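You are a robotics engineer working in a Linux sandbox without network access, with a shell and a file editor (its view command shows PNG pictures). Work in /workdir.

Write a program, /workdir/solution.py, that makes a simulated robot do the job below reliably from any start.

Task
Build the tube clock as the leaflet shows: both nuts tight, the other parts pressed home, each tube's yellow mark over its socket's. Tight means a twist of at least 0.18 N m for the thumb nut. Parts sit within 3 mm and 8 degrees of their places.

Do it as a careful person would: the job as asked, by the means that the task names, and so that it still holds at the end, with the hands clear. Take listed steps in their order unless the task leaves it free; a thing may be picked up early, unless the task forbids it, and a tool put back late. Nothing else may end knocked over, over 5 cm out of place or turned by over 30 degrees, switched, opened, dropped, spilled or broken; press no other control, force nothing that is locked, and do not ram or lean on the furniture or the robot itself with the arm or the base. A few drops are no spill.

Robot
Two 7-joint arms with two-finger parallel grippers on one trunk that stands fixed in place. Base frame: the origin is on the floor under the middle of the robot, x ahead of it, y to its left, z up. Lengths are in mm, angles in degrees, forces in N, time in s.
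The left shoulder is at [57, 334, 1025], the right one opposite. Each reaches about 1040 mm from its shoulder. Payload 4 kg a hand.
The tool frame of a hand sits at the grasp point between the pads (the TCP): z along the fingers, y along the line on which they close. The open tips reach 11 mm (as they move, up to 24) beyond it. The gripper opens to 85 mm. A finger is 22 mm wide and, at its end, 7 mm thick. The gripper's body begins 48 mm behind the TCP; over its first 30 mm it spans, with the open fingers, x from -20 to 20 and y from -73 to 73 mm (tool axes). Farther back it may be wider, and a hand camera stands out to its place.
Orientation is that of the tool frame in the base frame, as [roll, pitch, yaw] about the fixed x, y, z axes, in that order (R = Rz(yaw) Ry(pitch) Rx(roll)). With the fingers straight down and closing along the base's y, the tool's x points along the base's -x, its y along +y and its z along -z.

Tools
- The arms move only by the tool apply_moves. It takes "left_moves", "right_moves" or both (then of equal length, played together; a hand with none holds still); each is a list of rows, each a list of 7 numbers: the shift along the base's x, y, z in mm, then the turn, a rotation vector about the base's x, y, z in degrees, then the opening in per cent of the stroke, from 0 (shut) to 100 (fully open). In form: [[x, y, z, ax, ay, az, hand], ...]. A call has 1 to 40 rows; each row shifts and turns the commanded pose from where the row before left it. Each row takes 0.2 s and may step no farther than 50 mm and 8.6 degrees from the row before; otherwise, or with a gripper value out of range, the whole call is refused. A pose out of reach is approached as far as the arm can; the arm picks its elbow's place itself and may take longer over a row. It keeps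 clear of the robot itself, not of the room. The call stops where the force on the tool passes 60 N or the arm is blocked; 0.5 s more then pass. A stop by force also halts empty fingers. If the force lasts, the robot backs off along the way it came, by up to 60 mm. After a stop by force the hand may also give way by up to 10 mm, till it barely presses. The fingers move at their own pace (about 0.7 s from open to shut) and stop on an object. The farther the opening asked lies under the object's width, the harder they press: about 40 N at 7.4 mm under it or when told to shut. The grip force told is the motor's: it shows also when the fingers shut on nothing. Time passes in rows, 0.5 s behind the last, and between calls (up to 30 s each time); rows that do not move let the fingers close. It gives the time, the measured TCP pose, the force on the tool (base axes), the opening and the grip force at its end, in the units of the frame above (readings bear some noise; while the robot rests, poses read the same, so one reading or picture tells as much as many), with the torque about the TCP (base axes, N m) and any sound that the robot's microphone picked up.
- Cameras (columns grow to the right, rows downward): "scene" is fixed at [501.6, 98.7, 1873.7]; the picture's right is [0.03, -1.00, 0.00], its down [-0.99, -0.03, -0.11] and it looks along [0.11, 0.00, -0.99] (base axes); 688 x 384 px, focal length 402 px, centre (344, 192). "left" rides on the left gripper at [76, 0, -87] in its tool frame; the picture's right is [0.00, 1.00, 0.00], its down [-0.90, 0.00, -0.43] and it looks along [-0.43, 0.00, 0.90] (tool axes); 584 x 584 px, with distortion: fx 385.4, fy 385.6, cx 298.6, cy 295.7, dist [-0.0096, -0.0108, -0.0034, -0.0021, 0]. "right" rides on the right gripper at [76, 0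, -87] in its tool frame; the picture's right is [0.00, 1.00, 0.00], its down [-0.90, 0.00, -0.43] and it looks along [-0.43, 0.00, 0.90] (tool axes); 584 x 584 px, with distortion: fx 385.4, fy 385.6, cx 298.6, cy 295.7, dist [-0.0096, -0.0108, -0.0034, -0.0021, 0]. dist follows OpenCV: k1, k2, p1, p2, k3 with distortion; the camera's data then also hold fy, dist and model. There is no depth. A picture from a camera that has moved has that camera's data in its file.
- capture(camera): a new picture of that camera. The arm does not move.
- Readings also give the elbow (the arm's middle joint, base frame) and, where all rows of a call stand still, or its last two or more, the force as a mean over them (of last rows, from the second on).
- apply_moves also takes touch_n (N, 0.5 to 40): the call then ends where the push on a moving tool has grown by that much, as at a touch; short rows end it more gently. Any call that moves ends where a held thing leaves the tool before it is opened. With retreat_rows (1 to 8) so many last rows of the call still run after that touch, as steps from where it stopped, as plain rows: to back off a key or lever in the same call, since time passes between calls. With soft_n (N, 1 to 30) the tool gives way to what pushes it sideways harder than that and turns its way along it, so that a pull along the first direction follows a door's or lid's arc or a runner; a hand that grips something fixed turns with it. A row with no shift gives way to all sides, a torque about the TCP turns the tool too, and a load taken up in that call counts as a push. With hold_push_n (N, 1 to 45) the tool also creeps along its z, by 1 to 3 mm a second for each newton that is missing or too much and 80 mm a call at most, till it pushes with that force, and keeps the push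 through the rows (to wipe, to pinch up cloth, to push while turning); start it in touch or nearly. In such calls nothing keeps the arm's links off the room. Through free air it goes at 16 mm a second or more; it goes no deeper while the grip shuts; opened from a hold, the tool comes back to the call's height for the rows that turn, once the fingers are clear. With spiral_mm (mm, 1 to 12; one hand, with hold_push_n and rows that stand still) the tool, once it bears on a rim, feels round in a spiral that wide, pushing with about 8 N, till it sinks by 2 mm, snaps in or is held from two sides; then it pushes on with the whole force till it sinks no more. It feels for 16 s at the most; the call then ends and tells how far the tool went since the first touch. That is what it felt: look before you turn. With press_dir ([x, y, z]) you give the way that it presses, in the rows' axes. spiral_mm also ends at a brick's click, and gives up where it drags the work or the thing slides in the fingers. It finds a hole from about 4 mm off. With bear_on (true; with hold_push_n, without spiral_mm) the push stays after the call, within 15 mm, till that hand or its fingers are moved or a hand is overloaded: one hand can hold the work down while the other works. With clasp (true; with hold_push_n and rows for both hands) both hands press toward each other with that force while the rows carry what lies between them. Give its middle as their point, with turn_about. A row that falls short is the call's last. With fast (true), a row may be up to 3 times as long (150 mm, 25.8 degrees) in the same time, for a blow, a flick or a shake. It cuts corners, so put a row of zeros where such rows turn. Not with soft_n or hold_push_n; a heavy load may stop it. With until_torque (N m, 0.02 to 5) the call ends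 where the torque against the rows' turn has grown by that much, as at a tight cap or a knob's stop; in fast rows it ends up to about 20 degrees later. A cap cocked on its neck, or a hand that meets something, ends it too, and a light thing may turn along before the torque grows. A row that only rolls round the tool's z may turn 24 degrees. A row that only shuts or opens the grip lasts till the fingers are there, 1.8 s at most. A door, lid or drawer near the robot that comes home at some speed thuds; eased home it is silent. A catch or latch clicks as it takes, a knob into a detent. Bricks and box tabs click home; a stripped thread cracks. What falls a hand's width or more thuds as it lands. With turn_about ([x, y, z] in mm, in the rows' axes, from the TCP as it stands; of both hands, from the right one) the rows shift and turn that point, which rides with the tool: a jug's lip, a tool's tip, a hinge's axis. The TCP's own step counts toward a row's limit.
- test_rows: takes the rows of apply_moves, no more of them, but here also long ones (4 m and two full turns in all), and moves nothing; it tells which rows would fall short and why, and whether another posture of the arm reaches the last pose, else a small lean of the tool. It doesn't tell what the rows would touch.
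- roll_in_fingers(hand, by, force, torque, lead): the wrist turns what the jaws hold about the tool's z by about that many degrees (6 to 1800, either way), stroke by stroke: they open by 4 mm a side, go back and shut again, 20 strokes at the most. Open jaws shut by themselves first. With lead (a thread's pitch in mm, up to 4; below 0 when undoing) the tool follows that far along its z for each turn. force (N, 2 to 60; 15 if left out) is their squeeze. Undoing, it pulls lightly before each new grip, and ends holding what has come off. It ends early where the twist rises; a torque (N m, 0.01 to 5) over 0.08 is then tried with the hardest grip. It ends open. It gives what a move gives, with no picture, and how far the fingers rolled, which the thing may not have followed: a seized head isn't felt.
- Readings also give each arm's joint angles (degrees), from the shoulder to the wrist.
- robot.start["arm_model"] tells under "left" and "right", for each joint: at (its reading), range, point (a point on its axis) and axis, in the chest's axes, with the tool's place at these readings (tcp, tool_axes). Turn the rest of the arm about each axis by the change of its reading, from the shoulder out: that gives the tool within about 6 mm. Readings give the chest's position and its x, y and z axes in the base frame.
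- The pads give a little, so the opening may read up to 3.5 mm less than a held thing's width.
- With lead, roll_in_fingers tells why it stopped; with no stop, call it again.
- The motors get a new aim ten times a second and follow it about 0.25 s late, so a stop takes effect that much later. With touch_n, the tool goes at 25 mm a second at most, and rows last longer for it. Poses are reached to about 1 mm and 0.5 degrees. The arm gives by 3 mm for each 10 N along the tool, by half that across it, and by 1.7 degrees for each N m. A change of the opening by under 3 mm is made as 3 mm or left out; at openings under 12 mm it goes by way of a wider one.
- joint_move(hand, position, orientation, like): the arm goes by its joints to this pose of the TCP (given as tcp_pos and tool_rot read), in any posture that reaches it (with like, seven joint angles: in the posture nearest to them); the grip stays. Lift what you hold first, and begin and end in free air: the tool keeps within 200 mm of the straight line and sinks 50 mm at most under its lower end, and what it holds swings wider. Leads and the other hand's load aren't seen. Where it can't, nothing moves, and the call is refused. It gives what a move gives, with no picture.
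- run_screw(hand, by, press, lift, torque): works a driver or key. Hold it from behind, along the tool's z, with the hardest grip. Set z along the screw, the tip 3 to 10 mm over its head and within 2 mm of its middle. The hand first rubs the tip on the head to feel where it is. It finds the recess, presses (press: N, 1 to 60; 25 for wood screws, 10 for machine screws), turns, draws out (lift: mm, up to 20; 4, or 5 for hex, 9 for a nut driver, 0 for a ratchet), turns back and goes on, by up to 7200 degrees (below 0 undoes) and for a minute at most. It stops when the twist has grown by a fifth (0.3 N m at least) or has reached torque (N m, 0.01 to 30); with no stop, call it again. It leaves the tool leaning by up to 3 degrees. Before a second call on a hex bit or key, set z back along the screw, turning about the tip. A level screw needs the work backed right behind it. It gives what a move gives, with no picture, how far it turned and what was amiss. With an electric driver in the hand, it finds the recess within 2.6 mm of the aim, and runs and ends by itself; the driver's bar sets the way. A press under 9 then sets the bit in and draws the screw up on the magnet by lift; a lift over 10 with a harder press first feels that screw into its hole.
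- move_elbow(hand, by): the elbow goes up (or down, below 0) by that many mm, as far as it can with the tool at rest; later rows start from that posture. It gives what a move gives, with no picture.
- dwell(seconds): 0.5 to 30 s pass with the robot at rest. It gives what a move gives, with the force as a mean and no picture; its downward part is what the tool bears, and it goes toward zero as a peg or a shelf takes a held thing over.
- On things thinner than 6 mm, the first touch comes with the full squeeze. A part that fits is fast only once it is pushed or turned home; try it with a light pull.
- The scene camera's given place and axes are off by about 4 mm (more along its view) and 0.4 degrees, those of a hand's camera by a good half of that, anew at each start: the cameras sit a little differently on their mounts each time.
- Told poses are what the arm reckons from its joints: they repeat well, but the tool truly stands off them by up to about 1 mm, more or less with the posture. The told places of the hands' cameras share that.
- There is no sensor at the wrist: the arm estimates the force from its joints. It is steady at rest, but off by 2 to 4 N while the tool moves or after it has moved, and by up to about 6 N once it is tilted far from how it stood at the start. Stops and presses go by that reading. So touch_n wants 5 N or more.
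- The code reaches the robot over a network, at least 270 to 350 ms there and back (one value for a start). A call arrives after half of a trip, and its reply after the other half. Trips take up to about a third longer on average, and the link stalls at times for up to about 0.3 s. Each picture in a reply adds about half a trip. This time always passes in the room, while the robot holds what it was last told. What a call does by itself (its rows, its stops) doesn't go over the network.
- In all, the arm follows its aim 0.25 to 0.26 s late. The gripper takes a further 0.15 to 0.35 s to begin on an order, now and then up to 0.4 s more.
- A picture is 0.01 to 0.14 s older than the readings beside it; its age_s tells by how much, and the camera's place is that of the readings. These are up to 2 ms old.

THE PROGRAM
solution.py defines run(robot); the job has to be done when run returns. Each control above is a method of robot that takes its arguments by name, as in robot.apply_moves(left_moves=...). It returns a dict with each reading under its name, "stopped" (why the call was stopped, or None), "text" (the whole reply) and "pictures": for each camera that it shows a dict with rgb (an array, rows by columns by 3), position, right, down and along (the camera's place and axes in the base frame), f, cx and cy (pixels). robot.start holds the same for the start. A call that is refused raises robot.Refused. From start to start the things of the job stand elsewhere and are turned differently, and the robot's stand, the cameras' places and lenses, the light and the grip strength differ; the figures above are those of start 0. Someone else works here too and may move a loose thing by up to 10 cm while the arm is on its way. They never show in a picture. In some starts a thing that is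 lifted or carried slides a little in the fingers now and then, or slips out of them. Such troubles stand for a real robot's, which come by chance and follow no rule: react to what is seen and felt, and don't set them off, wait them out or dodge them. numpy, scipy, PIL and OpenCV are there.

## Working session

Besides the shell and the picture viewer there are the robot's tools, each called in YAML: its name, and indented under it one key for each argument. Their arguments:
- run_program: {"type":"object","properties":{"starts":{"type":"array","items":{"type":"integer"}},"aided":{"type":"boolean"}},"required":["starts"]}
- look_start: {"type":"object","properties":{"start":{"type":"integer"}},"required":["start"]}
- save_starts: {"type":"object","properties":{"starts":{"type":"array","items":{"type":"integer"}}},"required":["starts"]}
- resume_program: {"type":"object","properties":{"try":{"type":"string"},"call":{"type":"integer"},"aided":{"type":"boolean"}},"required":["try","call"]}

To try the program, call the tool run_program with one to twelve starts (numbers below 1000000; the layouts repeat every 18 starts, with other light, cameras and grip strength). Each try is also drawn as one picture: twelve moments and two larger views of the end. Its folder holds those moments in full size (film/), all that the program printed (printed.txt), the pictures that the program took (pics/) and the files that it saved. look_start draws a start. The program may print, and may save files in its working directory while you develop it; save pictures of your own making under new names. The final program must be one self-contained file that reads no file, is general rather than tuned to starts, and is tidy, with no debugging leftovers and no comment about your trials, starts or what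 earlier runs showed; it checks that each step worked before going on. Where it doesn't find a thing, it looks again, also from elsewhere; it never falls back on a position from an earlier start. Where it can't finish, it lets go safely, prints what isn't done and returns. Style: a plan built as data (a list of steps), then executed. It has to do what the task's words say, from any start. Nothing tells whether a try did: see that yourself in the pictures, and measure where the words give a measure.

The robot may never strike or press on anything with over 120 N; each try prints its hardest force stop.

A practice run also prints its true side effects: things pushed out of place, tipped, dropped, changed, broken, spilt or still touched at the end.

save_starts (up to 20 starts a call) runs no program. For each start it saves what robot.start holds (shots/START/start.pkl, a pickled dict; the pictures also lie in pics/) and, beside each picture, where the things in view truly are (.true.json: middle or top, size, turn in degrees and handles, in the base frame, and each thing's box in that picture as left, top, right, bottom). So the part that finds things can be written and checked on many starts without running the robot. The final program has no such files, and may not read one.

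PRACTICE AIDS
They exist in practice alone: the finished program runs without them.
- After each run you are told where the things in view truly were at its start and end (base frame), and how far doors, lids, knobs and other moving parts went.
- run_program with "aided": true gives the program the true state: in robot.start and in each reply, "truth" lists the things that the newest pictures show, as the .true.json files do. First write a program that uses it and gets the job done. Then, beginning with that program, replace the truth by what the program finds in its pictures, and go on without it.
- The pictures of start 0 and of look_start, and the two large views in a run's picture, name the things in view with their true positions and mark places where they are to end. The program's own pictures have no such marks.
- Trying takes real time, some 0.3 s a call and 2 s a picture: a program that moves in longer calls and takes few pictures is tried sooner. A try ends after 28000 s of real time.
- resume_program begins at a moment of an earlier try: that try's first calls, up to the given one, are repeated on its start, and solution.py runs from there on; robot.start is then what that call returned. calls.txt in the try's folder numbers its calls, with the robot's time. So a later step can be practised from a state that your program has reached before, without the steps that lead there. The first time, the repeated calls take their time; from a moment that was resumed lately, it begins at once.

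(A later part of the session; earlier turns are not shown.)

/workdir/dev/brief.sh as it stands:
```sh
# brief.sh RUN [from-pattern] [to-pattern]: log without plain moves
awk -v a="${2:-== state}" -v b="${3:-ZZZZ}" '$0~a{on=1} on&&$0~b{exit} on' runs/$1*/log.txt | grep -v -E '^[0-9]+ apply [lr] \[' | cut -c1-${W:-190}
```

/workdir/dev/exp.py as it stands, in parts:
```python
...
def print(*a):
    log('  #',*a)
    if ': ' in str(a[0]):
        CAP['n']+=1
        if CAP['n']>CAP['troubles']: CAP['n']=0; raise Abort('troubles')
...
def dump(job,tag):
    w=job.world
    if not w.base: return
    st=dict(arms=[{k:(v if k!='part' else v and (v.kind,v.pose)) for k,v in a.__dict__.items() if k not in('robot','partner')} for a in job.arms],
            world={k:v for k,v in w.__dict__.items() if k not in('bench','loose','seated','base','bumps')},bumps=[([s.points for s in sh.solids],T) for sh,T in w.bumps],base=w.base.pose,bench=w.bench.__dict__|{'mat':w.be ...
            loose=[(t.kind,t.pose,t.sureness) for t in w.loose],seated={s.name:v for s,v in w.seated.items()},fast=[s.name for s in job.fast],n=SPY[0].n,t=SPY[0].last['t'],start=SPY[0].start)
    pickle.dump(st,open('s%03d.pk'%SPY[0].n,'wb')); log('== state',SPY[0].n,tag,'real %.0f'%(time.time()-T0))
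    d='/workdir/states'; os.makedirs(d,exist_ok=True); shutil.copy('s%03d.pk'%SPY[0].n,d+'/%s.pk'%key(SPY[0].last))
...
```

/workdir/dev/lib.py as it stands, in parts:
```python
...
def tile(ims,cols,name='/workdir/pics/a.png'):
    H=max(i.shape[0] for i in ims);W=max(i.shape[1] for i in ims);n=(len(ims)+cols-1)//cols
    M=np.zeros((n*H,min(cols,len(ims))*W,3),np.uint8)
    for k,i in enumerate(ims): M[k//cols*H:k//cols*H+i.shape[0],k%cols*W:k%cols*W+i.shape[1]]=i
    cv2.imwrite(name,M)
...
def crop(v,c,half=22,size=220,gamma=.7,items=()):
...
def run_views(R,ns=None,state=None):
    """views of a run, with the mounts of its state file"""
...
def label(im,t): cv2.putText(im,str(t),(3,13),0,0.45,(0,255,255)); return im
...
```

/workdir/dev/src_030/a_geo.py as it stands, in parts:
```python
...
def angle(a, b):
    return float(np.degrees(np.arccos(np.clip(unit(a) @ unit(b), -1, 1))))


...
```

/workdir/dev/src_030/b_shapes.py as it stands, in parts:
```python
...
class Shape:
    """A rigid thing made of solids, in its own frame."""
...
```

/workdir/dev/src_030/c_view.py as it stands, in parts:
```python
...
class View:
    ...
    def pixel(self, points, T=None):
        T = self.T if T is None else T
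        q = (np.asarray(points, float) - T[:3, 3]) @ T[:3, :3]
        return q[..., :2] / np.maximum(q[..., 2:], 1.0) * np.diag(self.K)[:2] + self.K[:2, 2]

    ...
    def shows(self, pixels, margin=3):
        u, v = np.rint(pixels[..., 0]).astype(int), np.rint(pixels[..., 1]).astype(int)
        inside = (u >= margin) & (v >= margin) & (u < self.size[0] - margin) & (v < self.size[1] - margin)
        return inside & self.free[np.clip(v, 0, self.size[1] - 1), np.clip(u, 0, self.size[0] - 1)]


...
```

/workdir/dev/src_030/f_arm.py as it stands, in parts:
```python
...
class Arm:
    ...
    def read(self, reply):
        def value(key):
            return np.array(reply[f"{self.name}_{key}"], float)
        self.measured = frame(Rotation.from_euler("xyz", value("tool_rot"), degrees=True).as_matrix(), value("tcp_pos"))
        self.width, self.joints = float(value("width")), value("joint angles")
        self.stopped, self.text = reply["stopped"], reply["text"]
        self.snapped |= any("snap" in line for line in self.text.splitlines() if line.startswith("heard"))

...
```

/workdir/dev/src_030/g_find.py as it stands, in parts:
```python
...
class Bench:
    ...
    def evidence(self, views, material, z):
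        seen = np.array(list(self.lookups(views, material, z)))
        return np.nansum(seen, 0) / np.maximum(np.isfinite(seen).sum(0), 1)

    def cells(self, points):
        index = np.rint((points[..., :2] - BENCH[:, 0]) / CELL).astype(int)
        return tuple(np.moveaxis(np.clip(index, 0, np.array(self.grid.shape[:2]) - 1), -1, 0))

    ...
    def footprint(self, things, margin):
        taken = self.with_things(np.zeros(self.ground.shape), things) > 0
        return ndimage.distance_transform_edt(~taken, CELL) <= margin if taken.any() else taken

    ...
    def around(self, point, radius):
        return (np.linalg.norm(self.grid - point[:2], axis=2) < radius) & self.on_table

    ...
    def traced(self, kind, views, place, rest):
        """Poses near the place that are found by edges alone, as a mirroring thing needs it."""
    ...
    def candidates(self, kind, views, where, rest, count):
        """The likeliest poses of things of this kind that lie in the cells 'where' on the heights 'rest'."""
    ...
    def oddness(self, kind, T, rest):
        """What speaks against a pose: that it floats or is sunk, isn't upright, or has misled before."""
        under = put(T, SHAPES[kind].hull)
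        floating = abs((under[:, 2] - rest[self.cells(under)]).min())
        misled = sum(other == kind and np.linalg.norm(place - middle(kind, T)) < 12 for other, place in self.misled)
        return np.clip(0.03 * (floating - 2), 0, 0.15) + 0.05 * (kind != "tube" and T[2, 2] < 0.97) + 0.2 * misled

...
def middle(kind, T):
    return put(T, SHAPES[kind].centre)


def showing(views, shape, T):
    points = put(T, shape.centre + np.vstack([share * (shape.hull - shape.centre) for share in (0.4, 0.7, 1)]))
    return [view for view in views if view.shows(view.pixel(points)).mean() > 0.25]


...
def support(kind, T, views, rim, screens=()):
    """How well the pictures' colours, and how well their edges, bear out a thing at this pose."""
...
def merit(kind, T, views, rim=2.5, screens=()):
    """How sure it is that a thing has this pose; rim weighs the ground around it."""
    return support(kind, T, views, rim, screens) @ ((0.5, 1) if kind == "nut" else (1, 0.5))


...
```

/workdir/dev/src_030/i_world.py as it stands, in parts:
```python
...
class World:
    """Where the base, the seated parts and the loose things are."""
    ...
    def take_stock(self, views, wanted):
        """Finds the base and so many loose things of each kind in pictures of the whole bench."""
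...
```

View /workdir/pics/a.png

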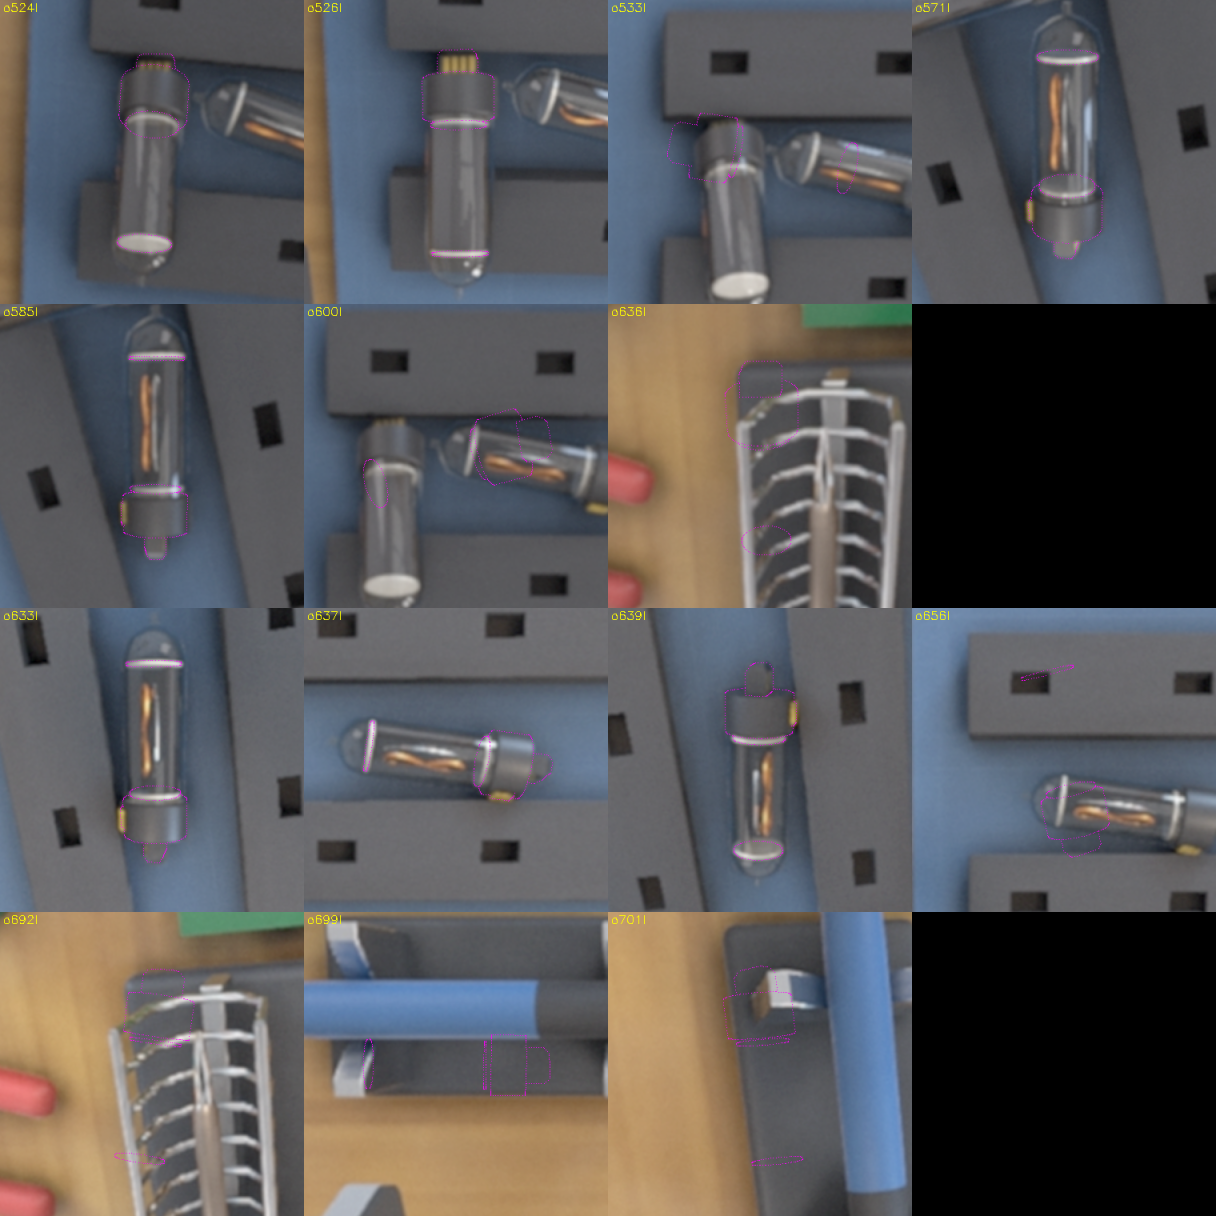

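```bash
cd /workdir; F='^  File|^    [a-z~^ ]|^Trace|^$|^During|^<run'; bash dev/brief.sh 030_start44 "state.*thumb nut 2" "state.*knob 1" | grep -v -E "$F" | cut -c1-150 | head -50; echo; bash dev/brief.sh 030_start44 "state.*tube 6" ZZ | grep -v -E "$F" | cut -c1-150 | head -12; echo;  bash dev/brief.sh 030_start46 "state.*thumb nut 2" "state.*knob 1" | grep -v -E "$F" | cut -c1-150 | head -50; grep -h stock runs/030_start4[46]/log.txt | cut -c1-400
```

```text
== state 206 thumb nut 2 real 1295
  pick 28.4 left tilt 2 w 25.6 gape 16.0 flaw 1.4 0s
  locate 208 nut 8 [  3.  -12.7   1.2  -0.3 -18.8 -86.9] 0.69 err [ 88.4 148.9 -70.6] tilt 0/89 1s
  pick 25.2 left tilt 1 w 25.6 gape 16.0 flaw 0.0 0s
  locate 210 nut 8 [-0.1  0.9 -2.5  3.5 -0.6 -0.1] 0.54 err [ 88.3 149.8 -73.1] tilt 0/90 1s
  # thumb nut 2: the nut isn't where it was
  locate 217 nut 135 [  41.3   -1.2    1.4   27.2   19.5 -172.8] 0.59 err [144.1 148.9 -69.4] tilt 0/72 3s
  pick 23.8 left tilt 18 w 25.6 gape 16.0 flaw 0.0 0s
  locate 219 nut 8 [  1.   15.6   2.5   2.5  18.8 -94.7] 0.62 err [137.9 156.7 -68.7] tilt 0/85 0s
  pick 19.6 left tilt 25 w 25.6 gape 16.0 flaw 0.0 0s
  locate 221 nut 8 [ -0.3 -18.7  -1.4  -2.9   0.5 179.3] 0.56 err [138.  152.9 -70.1] tilt 0/85 1s
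  pick 21.5 left tilt 29 w 25.6 gape 16.0 flaw 1.4 0s
223 apply l touch_n=8 [822.1, 323.8, 800.0] F [-0.6, 1.4, 1.6] M [-0.07, -0.23, 0.24] w 41.2 0 J [-37, 30, 8, 68, 105] t 630
    > stopped in row 10 (left hand): TOUCH
224 apply l touch_n=8 [822.4, 323.0, 799.7] F [-1.0, 0.7, 2.2] M [-0.26, -0.23, 0.05] w 41.2 0 J [-37, 30, 8, 68, 105] t 632
    > stopped in row 5 (left hand): TOUCH
  # thumb nut 2: something is in the way of the fingers at the nut
  locate 233 nut 135 [  0.1 -82.8  -0.1   5.5  -2.4 -88.6] 0.63 err [145.3  62.6 -69.5] tilt 0/80 5s
  pick 24.1 left tilt 25 w 25.6 gape 16.0 flaw 0.0 0s
  locate 235 nut 8 [0.4 0.5 0.5 6.7 3.9 0.7] 0.6 err [145.8  63.1 -69.5] tilt 0/84 1s
  pick 24.0 left tilt 21 w 25.6 gape 16.0 flaw 0.0 0s
  locate 237 nut 8 [-1.   0.2 -0.3  1.4  6.1 -0.7] 0.58 err [144.8  63.2 -70.6] tilt 0/90 1s
  pick 23.8 left tilt 15 w 25.6 gape 16.0 flaw 0.0 0s
239 apply l touch_n=8 [832.6, 221.5, 797.1] F [0.1, -0.6, 1.9] M [-0.05, -0.27, 0.1] w 41.2 0 J [-10, 32, 13, 63, -11] t 668
    > stopped in row 20 (left hand): TOUCH
240 apply l touch_n=8 [832.6, 221.4, 797.1] F [-1.2, 0.1, 1.3] M [-0.06, -0.14, 0.07] w 41.2 0 J [-10, 32, 12, 63, -11] t 670
    > stopped in row 4 (left hand): TOUCH
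  # thumb nut 2: something is in the way of the fingers at the nut
  locate 248 nut 135 [ 2.7  0.1  0.5 -4.3 -2.7 -1. ] 0.6 err [147.5  63.2 -69.7] tilt 0/88 3s
  pick inf 0s
  locate 252 nut 135 [  1.3  67.8  -1.3 -17.6  -4.5   0.6] 0.61 err [148.8 131.2 -70.3] tilt 0/83 4s
  pick inf 0s
  # thumb nut 2: the nut lies where the fingers can't get at it

== state 586 tube 6 real 2779
  pick inf 0s
  locate 590 tube 135 [ -1.5   0.4  -0.9 -10.8 -75.5  -1. ] 0.81 err [-1.   0.3  1.2] tilt 91/90 yaw 180.0/-8 4s
  pick inf 0s
  pick inf 0s
  pick inf 0s
  # tube 6: the tube lies where the fingers can't get at it
  pick inf 0s
  locate 597 tube 135 [ 0.2  0.2  0.5  0.  -4.7  0.4] 0.81 err [-0.6  0.5  1.3] tilt 91/91 yaw 180.0/-13 3s
  pick inf 0s
  pick inf 0s
  pick inf 0s

== state 265 thumb nut 2 real 1489
  pick 6.2 left tilt 8 w 25.6 gape 16.0 flaw 0.0 0s
  locate 267 nut 8 [-1.5  6.2  5.3 -3.4  0.6  0.6] 0.72 err [-138.2  -74.3  -56.8] tilt 0/82 1s
  pick 6.2 left tilt 8 w 25.6 gape 16.0 flaw 0.0 0s
  locate 269 nut 8 [ 0.4  7.3 -7.5 -5.9 39.  18.8] 0.57 err [-135.3  -68.8  -59.8] tilt 0/43 1s
  pick 6.0 right tilt 13 w 25.6 gape 16.0 flaw 0.3 0s
  locate 272 nut 8 [  3.3   0.8   1.5   4.1 -26.1 -12.4] 0.53 err [-134.1  -66.9  -61.2] tilt 0/69 1s
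  # thumb nut 2: the nut isn't where it was
  locate 279 nut 135 [ -3.3 -12.5   7.2   0.3 -19.8  -5.7] 0.76 err [-137.8  -78.7  -56.5] tilt 0/89 5s
  pick 6.1 left tilt 1 w 25.6 gape 16.0 flaw 0.0 0s
  locate 281 nut 8 [-0.7 -3.3  2.1  4.6  2.2  0.1] 0.62 err [-138.5  -82.1  -54. ] tilt 0/86 1s
  pick 6.2 left tilt 4 w 25.6 gape 16.0 flaw 0.0 0s
  locate 283 nut 8 [-3.6  0.9 -7.5  1.3 27.2  1.6] 0.77 err [-141.1  -81.5  -58.1] tilt 0/59 1s
  pick 7.1 right tilt 29 w 25.6 gape 16.0 flaw 0.3 0s
  locate 286 nut 8 [ -12.8   -0.8    3.9  -47.     3.1 -170.7] 0.54 err [-140.   -82.   -58.1] tilt 0/90 2s
  # thumb nut 2: the nut isn't where it was
  locate 293 nut 135 [-4.7 16.4  2.9  1.   5.3  3.1] 0.66 err [-144.8  -65.2  -55.8] tilt 0/95 4s
  pick 6.1 left tilt 5 w 25.6 gape 16.0 flaw 0.0 0s
  locate 295 nut 8 [-0.4  2.5  1.5 -2.6 -3.9 -4.1] 0.68 err [-145.1  -63.2  -53.8] tilt 0/92 1s
  pick 6.2 left tilt 2 w 25.6 gape 16.0 flaw 0.0 0s
  locate 297 nut 8 [ 0.1 -2.6 -1.3 -1.8 -0.2 -1.9] 0.32 err [-145.   -66.1  -55.1] tilt 0/91 1s
  # thumb nut 2: the nut isn't where it was
  locate 304 nut 135 [  20.8  -71.3   -2.6    5.2   22.2 -177.6] 0.61 err [-139.2 -137.3  -58.1] tilt 0/94 4s
  pick 6.1 left tilt 4 w 25.6 gape 16.0 flaw 0.0 0s
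  locate 306 nut 8 [ -1.3  -6.6  -0.7 -17.2  10.  -29.7] 0.63 err [-139.5 -140.2  -58.1] tilt 0/89 1s
  pick 6.5 left tilt 1 w 25.6 gape 16.0 flaw 0.0 0s
  locate 308 nut 8 [ -15.1    2.5   -0.1   -1.     0.2 -144.7] 0.44 err [-140.7 -140.7  -58.4] tilt 0/90 1s
  # thumb nut 2: the nut isn't where it was
  stock pl[ 715 -219]1.19 ra[561 342]0.97 ra[630 343]0.95 la[561 263]0.90 la[631 263]0.86 tu[701 236]1.16 tu[686 341]1.07 tu[696 400]1.03 tu[651 212]0.96 tu[753  92]0.95 tu[570 141]0.95 dr[512  51]0.99 po[ 645 -154]1.02 ti[538 -48]1.03 kn[ 665 -357]1.07 kn[ 511 -327]1.03 nu[ 546 -246]1.05 nu[781 312]0.65
  stock pl[ 767 -220]1.22 ra[611 344]0.90 ra[681 344]0.79 la[611 264]0.83 la[681 264]0.82 tu[576 435]1.03 tu[679 217]1.01 tu[596 183]0.98 tu[710 327]0.96 tu[758 492]0.92 tu[653 346]0.83 dr[809  47]0.92 po[ 558 -286]1.01 ti[562 -17]0.95 kn[ 617 -310]1.15 kn[ 701 -397]1.04 nu[ 696 -273]0.91 nu[567  75]0.61
```

```bash
cd /workdir; cat > /tmp/n1.py <<'E'
exec(open('/workdir/dev/lib.py').read())
ims=[]
for R,c in (('030_start44/',(771,10,762)),('030_start46/',(822,-35,762))):
    ns=sorted(int(f[-7:-4]) for f in glob.glob('/workdir/runs/'+R+'c[0-9]*.pkl'))[:16]
    V=run_views(R,ns); k=0
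    for n,v in V.items():
        uv=v.pixel(np.array([c],float))
        if v.shows(uv).all() and k<8: ims.append(label(crop(v,c,35,190),'%d %s %.0f'%(n,v.hand[0],np.linalg.norm(v.eye-c)))); k+=1
    while k<8: ims.append(np.zeros((190,190,3),np.uint8)); k+=1
    print([t for v in V.values() for t in v.truth if 'nut' in t['name'] and abs(t['centre'][0]-c[0])<9][:1])
tile(ims,8)
E
python3 /tmp/n1.py; cat dev/src/d_look.py; cat dev/src/e_kit.py
```

```text
[{'name': 'thumb nut', 'centre': [771.0, 10.0, 762.0], 'size': [26.0, 26.0, 15.0], 'yaw': -22.0, 'tilt': 57, 'foot_top_z': [744.0, 779.0]}]
[{'name': 'thumb nut', 'centre': [822.0, -35.0, 762.0], 'size': [26.0, 26.0, 15.0], 'yaw': -72.0, 'tilt': 54, 'foot_top_z': [744.0, 779.0]}]
# ---------------------------------------------------------------- colours

MAT, WOOD = (62, 83, 115), (157, 117, 77)
# For each material: how often it shows a gloss, and its colours with their darkest and lightest shade.
MATERIALS = {
    "mat": (0.1, [(MAT, 0.6, 1.3), (MAT, 0.8, 1.2), (MAT, 0.25, 0.9)]),
    "wood": (0.2, [(WOOD, 0.6, 1.3), (WOOD, 0.8, 1.2), (WOOD, 0.2, 0.9), ((135, 106, 80), 0.5, 1.4)]),
    "black": (0.25, [((55, 55, 59), 0.1, 1.6)]),
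    "hole": (0.1, [((70, 68, 66), 0.1, 3.0), ((75, 82, 95), 0.2, 2.0)]),
    "white": (0.1, [((233, 227, 224), 0.25, 1.6)]),
    "silver": (0.1, [((190, 190, 194), 0.3, 2.5), ((190, 190, 194), 0.08, 1.2), ((170, 155, 145), 0.3, 1.5)]),
    "mica": (0.1, [((150, 147, 145), 0.3, 1.8), ((90, 92, 98), 0.5, 1.6)]),
    "brass": (0.2, [((206, 161, 70), 0.3, 2.5)]),
    "yellow": (0.15, [((213, 166, 52), 0.2, 1.7)]),
    "orange": (0.15, [((205, 103, 33), 0.3, 1.6)]),
    "red": (0.5, [((150, 50, 48), 0.3, 1.6)]),
    "green": (0.5, [((40, 105, 68), 0.12, 1.5)]),
    "navy": (0.5, [((56, 78, 168), 0.12, 1.5)]),
    "brown": (0.2, [((101, 76, 64), 0.2, 1.6)]),
    "smoke": (0.15, [((55, 55, 59), 0.4, 1.8), ((66, 70, 80), 0.4, 1.6), ((90, 76, 62), 0.4, 1.6),
                     ((120, 85, 62), 0.4, 2.5)]),
}
NAMES, EXPLAINED = [*MATERIALS, "ground", "mirror"], 0
BINS, LOWEST, BIN_SIZES = (30, 64, 64), np.array([2.25, -1.0, -1.3]), np.array([0.115, 0.04, 0.05])


def tones(rgb):
    """Brightness, redness and yellowness."""
    r, g, b = np.moveaxis(np.log(np.asarray(rgb, np.float32) + 10), -1, 0)
    return np.stack([g, r - g, g - b], -1)


def colour_bins(rgb):
    cell = np.clip(((tones(rgb) - LOWEST) / BIN_SIZES).astype(np.int32), 0, np.array(BINS) - 1)
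    return np.ravel_multi_index(tuple(np.moveaxis(cell, -1, 0)), BINS).astype(np.int32)


def evidence_table():
    """How much each colour speaks for each material (-1 to 1) and, in further rows, for lying beside it."""
    random, odds = np.random.default_rng(0), {}
    for name, (glossy, colours) in MATERIALS.items():
        picks = random.integers(len(colours), size=60000)
        rgb, dark, light = (np.array(column, float)[picks] for column in zip(*colours))
        shade = np.exp(random.uniform(np.log(dark), np.log(light)))[:, None]
        gloss = (random.random(len(rgb)) < glossy) * np.exp(random.normal(-3.5, 1.6, len(rgb)))
        seen = 255 * ((rgb / 255) ** 2.2 * shade + gloss[:, None]) ** (1 / 2.2) + random.normal(0, 2, rgb.shape)
        if name not in ("mat", "wood"):
            blur = np.maximum(random.uniform(-0.7, 0.45, len(rgb)), 0)[:, None]
            seen += blur * (0.85 * np.array([MAT, MAT, WOOD])[random.integers(3, size=len(rgb))] - seen)
        counts = np.bincount(colour_bins(np.clip(seen, 0, 255)), minlength=np.prod(BINS)).reshape(BINS)
        odds[name] = ndimage.gaussian_filter(counts / len(rgb), 1.0).ravel() + 2e-6
    ground, things = (odds["mat"] + odds["wood"]) / 2, np.mean([odds[name] for name in NAMES[2:-2]], 0)
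    ratios = [odds[name] / (things if name in ("mat", "wood") else 0.6 * ground + 0.4 * things) for name in MATERIALS]
    table = np.tanh(np.log([*ratios, ground / things]) / 2)
    table = np.vstack([table, np.maximum(table[NAMES.index("silver")], np.minimum(table[-1], -0.1))])
    table = np.vstack([table, np.maximum(table[NAMES.index("ground")], -0.6 * table)]).astype(np.float32)
    table[:, EXPLAINED] = np.repeat([0, 0.3], len(NAMES))
    table[NAMES.index("ground"), EXPLAINED] = 0.3
    return table


EVIDENCE = evidence_table()


def colour_gain(rgb, gain, slacks=((0.6, 0.09, 0.11), (0.35, 0.08, 0.1))):
    """The gains, not far from those given, that lend the mat and the table among these pixels their known colours."""
    for slack in slacks:
        seen, steps = tones(rgb * gain), []
        for known in (MAT, WOOD):
            near = (np.abs(seen - tones(known)) < slack).all(1)
            steps += [(near.sum(), np.log(known / np.median(rgb[near] * gain, 0)))] if near.sum() > 60 else []
        if steps:
            gain = gain * np.exp(sum(n ** 0.5 * step for n, step in steps) / sum(n ** 0.5 for n, _ in steps))
    return gain


# ---------------------------------------------------------------- matching shapes by their colours

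class Looks:
    """What a shape looks like from all sides: points with the material seen there, and a rim of ground."""

    INSIDE, RIM = 72, 32

    def __init__(self, shape):
        self.shape = shape
        self.points = np.ones((11 ** 3, 4, self.INSIDE + self.RIM), np.float32)
        self.materials = np.full((11 ** 3, self.INSIDE + self.RIM), -1, np.int32)

    def draw(self, key):
        shape, random = self.shape, np.random.default_rng(key)
        axes = axes_zy(np.array(np.unravel_index(key, (11, 11, 11))) - 5, (0.37, 0.53, 0.76))
        cell, flat = 0.6 + shape.radius / 90, shape.corners @ axes
        u, v = np.meshgrid(*(np.arange(flat[:, k].min() - 4 - cell, flat[:, k].max() + 4 + cell, cell) for k in (0, 1)))
        origins = np.c_[u.ravel(), v.ravel(), np.full(u.size, 500.0)] @ axes.T
        order, material = np.full(u.size, np.inf), np.full(u.size, -1)
        for solid in shape.solids:
            near = np.flatnonzero(np.hypot(*((origins - solid.centre) @ axes[:, :2]).T) < solid.radius)
            depth = solid.entry(origins[near], -axes[None, :, 2]) + {"smoke": 1e3, "clear": 2e3}.get(solid.colour, 0)
            first = depth < order[near]
            order[near[first]] = depth[first]
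            material[near[first]] = -1 if solid.colour == "clear" else NAMES.index(solid.colour)
        away = ndimage.distance_transform_edt(np.isinf(order).reshape(u.shape), cell)
        nearest = ndimage.distance_transform_edt((material < 0).reshape(u.shape), return_indices=True)[1]
        nearest = np.ravel_multi_index(nearest, u.shape).ravel()
        inside = np.flatnonzero(material >= 0)
        inside = inside[np.lexsort((random.random(len(inside)), material[inside]))]
        share = np.cumsum(np.bincount(material[inside])[material[inside]] ** -0.5)
        inside = inside[np.searchsorted(share, (np.arange(self.INSIDE) + 0.5) / self.INSIDE * share[-1])]
        rim = random.choice(np.flatnonzero(np.abs(away - 1.5 - cell) < 0.9 + cell / 2), self.RIM)
        chosen = np.r_[inside, rim]
        self.points[key, :3] = (origins[chosen] - order[nearest[chosen], None] % 1e3 * axes[:, 2]).T
        self.materials[key] = np.r_[material[inside], material[nearest[rim]] + len(NAMES)]

    def scores(self, poses, views, rim=1.0):
        """How well the pictures' colours bear out the shape at each of the poses (-1 to 1); rim weighs the rim."""
        total, count = np.zeros(len(poses)), np.zeros(len(poses))
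        weights = np.r_[np.ones(self.INSIDE), np.full(self.RIM, rim)].astype(np.float32)
        middles = poses[:, :3, :3] @ self.shape.centre + poses[:, :3, 3]
        for view in views:
            margin = -self.shape.radius * view.K[0, 0] / np.linalg.norm(middles - view.eye, axis=1)
            uv = view.pixel(middles)
            shown = np.flatnonzero(((uv > margin[:, None]) & (uv < view.size - margin[:, None])).all(1))
            for some in (shown[k:k + 600] for k in range(0, len(shown), 600)):
                sight = unit(np.einsum("nji,nj->ni", poses[some, :3, :3], view.eye - middles[some]))
                keys = (np.rint(sight * 5).astype(int) + 5) @ (121, 11, 1)
                for key in np.unique(keys[self.materials[keys, 0] < 0]):
                    self.draw(key)
                lens = (view.K @ inv(view.T)[:3] @ poses[some]).astype(np.float32)
                q = lens @ self.points[keys]
                u, v = (np.clip(q[:, k] / np.maximum(q[:, 2], 1) + 0.5, 0, view.size[k] - 1).astype(np.int32) for k in (0, 1))
                bins = view.bins.take(v * view.size[0] + u)
                total[some] += (EVIDENCE.take(self.materials[keys] * EVIDENCE.shape[1] + bins) * (bins >= 0)) @ weights
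                count[some] += (bins >= 0) @ weights
        return total / np.maximum(count + 25, weights.sum())

    def climb(self, T, views, spread, rounds=8, size=300, rim=1.0, axes=np.eye(3)):
        """The best pose near T. The spread (mm and degrees, along the axes) is where the search begins."""
        random, best = np.random.default_rng(1), np.zeros(6)
        mean, width = np.zeros(6), np.array(spread, float)
        middle = put(T, self.shape.centre)
        for _ in range(rounds):
            steps = np.vstack([best, mean, mean + width * random.normal(size=(size, 6))])
            poses = np.tile(np.eye(4), (len(steps), 1, 1))
            poses[:, :3, :3] = Rotation.from_rotvec(steps[:, 3:] @ axes[:3, :3].T, degrees=True).as_matrix() @ T[:3, :3]
            poses[:, :3, 3] = middle + steps[:, :3] @ axes[:3, :3].T - poses[:, :3, :3] @ self.shape.centre
            scores = self.scores(poses, views, rim)
            order = np.argsort(0.003 * ((steps / spread) ** 2).sum(1) - scores)
            best, top = steps[order[0]], steps[order[:size // 12]]
            mean, width = top.mean(0), 0.75 * top.std(0) + 0.25 * width
        return poses[order[0]], float(scores[order[0]])
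# ---------------------------------------------------------------- the kit
# Every part has z up and its front towards -y as it sits in the finished clock, with z = 0 at its foot.

MAT_Z, MAT_THICKNESS, BENCH = 762.0, 12.0, np.array([[430.0, 940.0], [-620.0, 700.0]])
BOARD_Z, SOCKET_Z, SOCKET_Y, REAR_Y, PLATE_SUPPORT, RACK_HOLES = 30.0, 40.2, -31.0, 26.0, 12.0, 9.0
TUBE_XS, LAMP_XS = (-102.5, -73.5, -14.5, 14.5, 73.5, 102.5), (-44.0, 44.0)
PLATE_TOP, NUT_WIDTH = 62.3, 25.6
BASE_HALF, POST_XS, SHAFT_XS = (128.0, 58.0), (-108.0, 108.0), (-31.0, 31.0)
MODULES = {"driver": (-63.0, 17, 12, "green"), "timer": (0.0, 14, 14, "navy"), "power": (63.0, 16, 10, "red")}


def about(middle, half):
    return middle - half, middle + half


def socket_shape(x, half, radius):
    middles = lattice(about(x, half - radius), about(SOCKET_Y, half - radius), (BOARD_Z + radius, SOCKET_Z - 0.05 - radius))
    return Solid((middles[:, None] + radius * unit(lattice(*[(-1, 0, 1)] * 3))).reshape(-1, 3), "white")


def base_shape():
    solids = [box(*BASE_HALF, (0, 28.4), "brown", False), box(122.1, 52.8, (28.4, BOARD_Z), "black", False)]
    rim = (SOCKET_Z - 0.05, SOCKET_Z)
    for x in TUBE_XS:
        solids += [socket_shape(x, 11.45, 2.4), box(about(x, 5.75), about(SOCKET_Y, 3.3), rim, "hole")]
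    for x in LAMP_XS:
        solids += [socket_shape(x, 7, 1.7), lathe([(3.2, z) for z in rim], "hole", (x, SOCKET_Y))]
    for x in POST_XS:
        solids += [lathe([(6, BOARD_Z), (6, 58.3)], "brass", (x, REAR_Y), 6, phase=30),
                   lathe([(3, 58.3), (3, 74), (2, 75)], "silver", (x, REAR_Y), 16)]
    for x in SHAFT_XS:
        solids += [box(about(x, 6.2), about(REAR_Y, 6.2), (BOARD_Z, 42), "green"),
                   lathe([(4.5, 42), (4.5, 64)], "silver", (x, REAR_Y), 16),
                   lathe([(2.9, 64), (2.9, 74.2), (2.2, 74.9)], "silver", (x, REAR_Y), 16)]
    for x, length, width, colour in MODULES.values():
        solids.append(box(about(x, length + 2), about(REAR_Y, width + 2), (BOARD_Z, BOARD_Z + 0.05), colour))
        for y in about(REAR_Y, width - 3.5):
            solids += [box(about(x, length - 2), about(y, 2.4), (BOARD_Z + 0.1, 32.2), "black"),
                       box(about(x, length - 4), about(y, 0.7), (32.2, 38.2), "brass", False)]
    return Shape(solids)


def module_shape(name, *fittings):
    _, length, width, colour = MODULES[name]
    solids = [box(length, width, (8.5, 10), colour), *fittings]
    for y in about(0, width - 3.5):
        solids += [box(length - 1.05, about(y, 3.5), (0, 8.5), "black"),
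                   box(length - 3.9, about(y, 1.05), (-0.05, 0), "black")]
    return Shape(solids)


def tube_shape():
    peg = [(sx * (5.5 - cut), sy * (3 - cut), z) for sx in (-1, 1) for sy in (-1, 1)
           for cut, z in ((1.1, 0), (0, 1.8), (0, 8))]
    return Shape([Solid(peg, "black"), lathe([(10.1, 8), (10.1, 19)], "black"),
                  box(3, (-10.6, -9), (10.5, 16.5), "yellow"),
                  *(lathe([(7.9, z - 0.3), (7.9, z + 0.3)], "mica") for z in (21, 57)),
                  lathe([(8.2, 19), (8.2, 58)], "smoke", edges=False),
                  lathe([(9, 19), (9, 59), (6.5, 65), (1, 70)], "clear", sides=16, edges=False)])


def plate_shape():
    holes = [lathe([(radius, 4), (radius, 4.03)], "black", (x, 0)) for xs, radius in ((POST_XS, 3.5), (SHAFT_XS, 5.15))
             for x in xs]
    return Shape([box(122, 24, (0, 4), "brass"), *holes])


SHAPES = {
    "driver": module_shape("driver", box((-14.4, 3.7), 3.5, (10, 12.2), "black"), box((9.5, 14.5), 6, (10, 15.3), "white")),
    "timer": module_shape("timer", lathe([(7.5, 10), (7.5, 13.8)], "silver", (-4, 0)),
                          box((7, 11), 4, (10, 12), "black")),
    "power": module_shape("power", box((-12.5, -1.7), 5.4, (10, 16), "yellow"),
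                          lathe([(4.9, 10), (4.9, 21.1), (4.3, 21.7)], "black", (8, 0))),
    "plate": plate_shape(),
    "nut": Shape([lathe([(7, 0), (7, 5)], "mirror"), lathe([(12.8, 5), (12.8, 15)], "mirror"),
                  lathe([(3.15, -0.05), (3.15, 0)], "hole"), lathe([(3.15, 15), (3.15, 15.05)], "hole")]),
    "knob": Shape([lathe([(11, 0), (9.95, 15.5), (8.5, 17)], "black"), lathe([(7.6, 17), (7.6, 17.2)], "yellow"),
                   lathe([(3, -0.05), (3, 0)], "black")]),
    "lamp": Shape([lathe([(2.2, 0), (3, 1.2), (3, 8)], "black", sides=16), lathe([(5.7, 8), (5.7, 22)], "black"),
                   lathe([(5.5, 22), (5.5, 49.7), (4.5, 51.6), (3, 53.8)], "orange")]),
    "tube": tube_shape(),
    "rack": Shape([box(95.8, 15.3, (0, 13), "black")]),
}
LOOKS = {kind: Looks(shape) for kind, shape in SHAPES.items()}
BASE = base_shape()
MARK = Shape([solid for solid in SHAPES["tube"].solids if solid.colour == "yellow"])
PLATE_HOLES = Shape(SHAPES["plate"].solids[1:])
BARE_TUBE = Shape([solid for solid in SHAPES["tube"].solids[1:] if solid.colour != "yellow"])
```

View /workdir/pics/a.png

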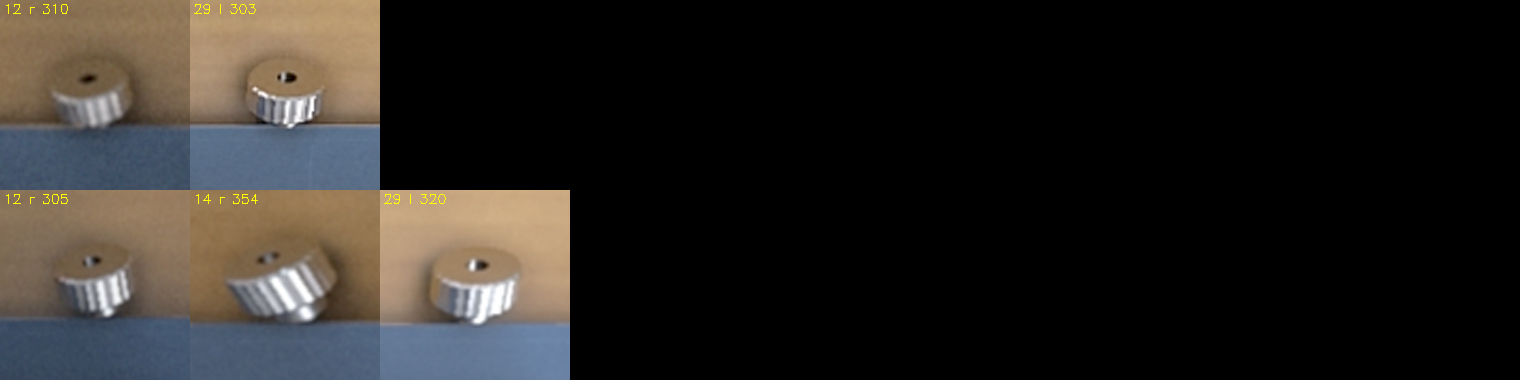

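```bash
cd /workdir; cat > /tmp/n2.py <<'E'
exec(open('/workdir/dev/lib.py').read())
ims=[]
for R,c in (('030_start44/',(771,10,762)),('030_start46/',(822,-35,762))):
    ns=sorted(int(f[-7:-4]) for f in glob.glob('/workdir/runs/'+R+'c[0-9]*.pkl'))[:16]
    V=run_views(R,ns); views=list(V.values()); w=World()
    w.take_stock(views,{k:n for k,n in COUNTS.items() if k!='nut'}); b=w.bench
    pickle.dump(([(v.bins) for v in views]),open('/tmp/bins.pk','wb'))
    near=b.footprint([(Shape([b.mat]), np.eye(4))], 130) & b.on_table
    occupied=b.occupied(views); deep = ndimage.distance_transform_edt(ndimage.binary_closing(occupied), CELL) > 21
    where = near & (ndimage.distance_transform_edt(~deep, CELL) > 10)&~b.footprint([(t.shape,t.pose) for t in (w.base,*w.loose) if t.kind in('base','plate')],2)
    rest=w.rest('nut'); t0=time.time()
    found=b.candidates('nut',views,where,rest,12); print(time.time()-t0)
    keyed=b.evidence(views,'silver',rest+9); i,j=b.cells(np.array(c,float)); print('keyed',keyed[i-6:i+7,j-6:j+7].max(),where[i,j])
    tr=b.candidates('nut',views,b.around(np.array(c,float),10),rest,1)+[(T,merit('nut',T,views)-b.oddness('nut',T,rest)) for T in b.traced('nut',views,np.array(c[:2],float),rest)]
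    for T,s in found+tr:
        m=middle('nut',T); print(m.round(),'tilt %.0f'%angle(T[:3,2],UP),round(s,2),support('nut',T,views,2.5),support('nut',T,views,0.3),len(showing(views,SHAPES['nut'],T)))
    for T,s in found[:8]+tr[:2]:
        m=middle('nut',T); v=min(showing(views,SHAPES['nut'],T),key=lambda v:np.linalg.norm(v.eye-m)); ims.append(label(crop(v,m,25,150,items=[(SHAPES['nut'],T)]),'%.2f'%s))
tile(ims,10)
E
python3 /tmp/n2.py; cat dev/src/d_fit.py
```

```text
7.310836553573608
keyed 0.8249950408935547 True
[ 547. -246.  770.] tilt 4 1.05 [0.71 0.69] [0.6  0.69] 5
[ 546. -246.  770.] tilt 7 1.0 [0.73 0.63] [0.59 0.63] 5
[782. 312. 762.] tilt 77 0.65 [0.35 0.53] [0.52 0.53] 2
[833. 307. 763.] tilt 74 0.65 [0.45 0.48] [0.61 0.48] 2
[853. -60. 763.] tilt 88 0.48 [0.45 0.3 ] [0.52 0.3 ] 3
[832. 217. 761.] tilt 90 0.47 [0.36 0.34] [0.42 0.34] 3
[854. -44. 763.] tilt 89 0.47 [0.47 0.28] [0.55 0.28] 3
[874. -72. 761.] tilt 65 0.46 [0.52 0.25] [0.54 0.25] 3
[859. -31. 760.] tilt 68 0.4 [0.47 0.24] [0.56 0.24] 3
[855. -67. 761.] tilt 89 0.4 [0.39 0.25] [0.53 0.25] 3
[874. -28. 759.] tilt 94 0.38 [0.43 0.27] [0.53 0.27] 3
[884. -33. 760.] tilt 60 0.36 [0.36 0.24] [0.48 0.24] 3
[771.  11. 763.] tilt 53 0.63 [0.4  0.48] [0.19 0.48] 2
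[772.  11. 762.] tilt 44 0.6 [0.43 0.43] [0.18 0.43] 2
[772.  11. 761.] tilt 47 0.55 [0.35 0.42] [0.12 0.42] 2
[775.  12. 760.] tilt 25 0.49 [0.34 0.37] [0.12 0.37] 2
[776.  12. 758.] tilt 28 0.45 [0.34 0.33] [0.09 0.33] 2
[772.  13. 760.] tilt 46 0.52 [0.39 0.37] [0.15 0.37] 2
[773.  13. 760.] tilt 43 0.49 [0.37 0.36] [0.09 0.36] 2
6.698822498321533
keyed 0.8224027156829834 True
[ 697. -274.  770.] tilt 3 0.91 [0.69 0.56] [0.49 0.56] 5
[ 699. -274.  771.] tilt 13 0.88 [0.72 0.52] [0.56 0.52] 5
[ 697. -276.  776.] tilt 37 0.76 [0.71 0.53] [0.57 0.53] 5
[567.  76. 770.] tilt 82 0.61 [0.49 0.5 ] [0.26 0.5 ] 4
[563.  88. 774.] tilt 88 0.58 [0.38 0.44] [0.18 0.44] 4
[823. -35. 761.] tilt 55 0.53 [0.36 0.4 ] [0.22 0.4 ] 3
[831. 310. 762.] tilt 87 0.52 [0.34 0.4 ] [0.48 0.4 ] 2
[886. 539. 761.] tilt 58 0.5 [0.18 0.46] [0.37 0.46] 2
[886. 311. 762.] tilt 75 0.49 [0.42 0.33] [0.52 0.33] 2
[884. 219. 765.] tilt 89 0.46 [0.32 0.35] [0.43 0.35] 3
[878. 313. 761.] tilt 75 0.44 [0.38 0.3 ] [0.5 0.3] 2
[828. 216. 764.] tilt 99 0.44 [0.38 0.3 ] [0.46 0.3 ] 3
[823. -35. 761.] tilt 55 0.53 [0.36 0.4 ] [0.22 0.4 ] 3
[827. -35. 756.] tilt 2 0.44 [0.34 0.27] [0.13 0.27] 3
[822. -36. 763.] tilt 90 0.53 [0.39 0.38] [0.24 0.38] 3
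[823. -37. 763.] tilt 85 0.49 [0.36 0.36] [0.18 0.36] 3
[823. -35. 761.] tilt 55 0.53 [0.36 0.4 ] [0.22 0.4 ] 3
[821. -35. 763.] tilt 95 0.47 [0.38 0.33] [0.23 0.33] 3
[823. -35. 760.] tilt 39 0.49 [0.36 0.36] [0.17 0.36] 3
# ---------------------------------------------------------------- fitting shapes to pictures

def firmness(sigmas, R=np.eye(3)):
    """The weight matrix of a pose that is known to within these spreads (mm, degrees) along the axes R."""
    A = np.kron(np.eye(2), R[:3, :3])
    return A @ np.diag(np.asarray(sigmas, float) ** -2) @ A.T


def edge_terms(shape, T, view, reach, spacing, screens=()):
    """How the shape's edges at pose T miss those in the picture: slopes, misses (pixels) and weights."""
    points, along = shape.outline(put(inv(T), view.eye), spacing)
    points, along = put(T, points), along @ T[:3, :3].T
    seen = ~hidden(points, view.eye, [*screens, *view.screens])
    points, found, normal, weight = edge_matches(view, points[seen], along[seen], reach)
    uv = view.pixel(points)
    slope = np.stack([((view.pixel(points + 0.01 * e) - uv) * normal).sum(1) * 100 for e in np.eye(3)], 1)
    return np.c_[slope, np.radians(np.cross(points - T[:3, 3], slope))], ((found - uv) * normal).sum(1), weight


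def fit_edges(shape, T, views, prior, reaches=(4, 3, 2, 2), spacing=1.2, screens=()):
    """Draws the shape onto the pictures' edges. Gives the pose and the share of its edges that were met."""
    anchor, met = T, 0.0
    for reach in reaches if views else ():
        J, miss, weight = map(np.concatenate, zip(*(edge_terms(shape, T, v, reach, spacing, screens) for v in views)))
        if len(miss) < 12:
            return T, 0.0
        step = np.zeros(6)
        for width in (0.6, 0.4, 0.3):
            w = weight / (1 + ((miss - J @ step) / (width * reach)) ** 2) ** 2
            step = np.linalg.solve(J.T @ (J * w[:, None]) + prior, J.T @ (w * miss) - prior @ gap(anchor, T))
        T = nudged(T, step)
        met = float(np.mean((np.abs(miss - J @ step) < 0.8) * weight))
    return T, met


def edge_sweep(shape, T, view, offsets, spacing=1.5):
    """For each shift of the shape, how strong the picture's edges are along its outline."""
    points, along = shape.outline(put(inv(T), view.eye), spacing)
    points, along = put(T, points), along @ T[:3, :3].T
    seen = view.shows(view.pixel(points))
    if not seen.any():
        return np.zeros(len(offsets))
    points, along = points[seen], along[seen]
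    normal = unit(view.pixel(points + 0.5 * along) - view.pixel(points))[:, ::-1] * [1, -1]
    strengths = []
    for first in range(0, len(offsets), 500):
        uv = view.pixel(points + offsets[first:first + 500, None])
        slope = np.linalg.norm(sample(view.smooth, uv + normal) - sample(view.smooth, uv - normal), axis=2)
        strengths.append(np.sqrt(np.minimum(slope, 60)).mean(1))
    return np.concatenate(strengths)


# ---------------------------------------------------------------- the hand

MOUNT = frame(np.array([[0, 1, 0], [-0.9031, 0, -0.4294], [-0.4294, 0, 0.9031]]).T, (75.7, 0, -87))
STROKE = 85.0


def tip_depth(width):
    """How far the finger tips reach beyond the TCP at this opening."""
    return np.sqrt(57.15 ** 2 - (width / 2 - 6) ** 2) - 33.1


def pads(width):
    """The two finger pads as the hand's camera sees them, in the tool frame."""
    tip, arc = tip_depth(width), np.radians(np.linspace(0, 90, 5))
    rim = [(11, tip - 37.5)] + list(zip(6.3 + 4.7 * np.cos(arc), tip - 4.7 + 4.7 * np.sin(arc)))
    solids = []
    for side in (-1, 1):
        def span(a, b):
            return sorted((side * (width / 2 + a), side * (width / 2 + b)))
        solids += [Solid([(s * x, y, z) for x, z in rim for s in (-1, 1) for y in span(*layer)], "black")
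                   for layer in ((0, 1.5), (1.5, 6.55))]
        solids += [box(13.5, span(1.5, 30), (tip - 70, tip - 39), "black", False),
                   box(6.5, span(6.7, 13), (tip - 45, tip - 8), "black", False)]
    return Shape(solids)


def hand_shape(width):
    """The gripper's fingers and palm at this opening, in the tool frame."""
    tip, solids = tip_depth(width), [box(20, 38, (-80, -48), "black", False)]
    for side in (-1, 1):
        def slab(half, *corners):
            return Solid([(x, side * y, z) for x in (-half, half) for y, z in corners], "black", False)
        y = width / 2
        solids += [slab(11.3, (y, tip), (y + 7, tip), (y, tip - 38), (y + 7, tip - 38)),
                   slab(7, (y + 7, tip - 2), (y + 13.5, tip - 8), (y + 7, tip - 42), (y + 15, tip - 42)),
                   slab(14, (y + 1, tip - 38), (y + 15, tip - 38), (y + 1, tip - 56), (y + 31, tip - 52), (y + 31, tip - 62)),
                   slab(20, (y + 1, tip - 46), (y + 12, tip - 46), (y + 14, tip - 54), (6, -84), (20, -88)),
                   slab(14, (y + 19, tip - 54), (y + 31, tip - 54), (y / 2 + 40, -98), (y / 2 + 52, -92))]
    return Shape(solids)


def find_mount(pictures, width):
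    """The camera's pose in the tool frame, from the open fingers, which stay put from picture to picture."""
    views, shape, T = [View(p, MOUNT) for p in pictures], pads(width), np.eye(4)
    mean = View(dict(pictures[0], rgb=np.mean([p["rgb"] for p in pictures], 0).astype(np.uint8)), MOUNT)
    offsets = lattice(np.arange(-10, 10.1, 0.5), np.arange(-10, 10.1, 0.5), np.arange(-10, 10.1, 1.25))
    offsets = offsets @ MOUNT[:3, :3].T
    T[:3, 3] = offsets[edge_sweep(shape, T, mean, offsets).argmax()]
    T, _ = fit_edges(shape, T, views, firmness([4, 4, 4, 0.1, 0.1, 0.1]), (3, 2, 2, 2), 1.0)
    return inv(T) @ MOUNT
```

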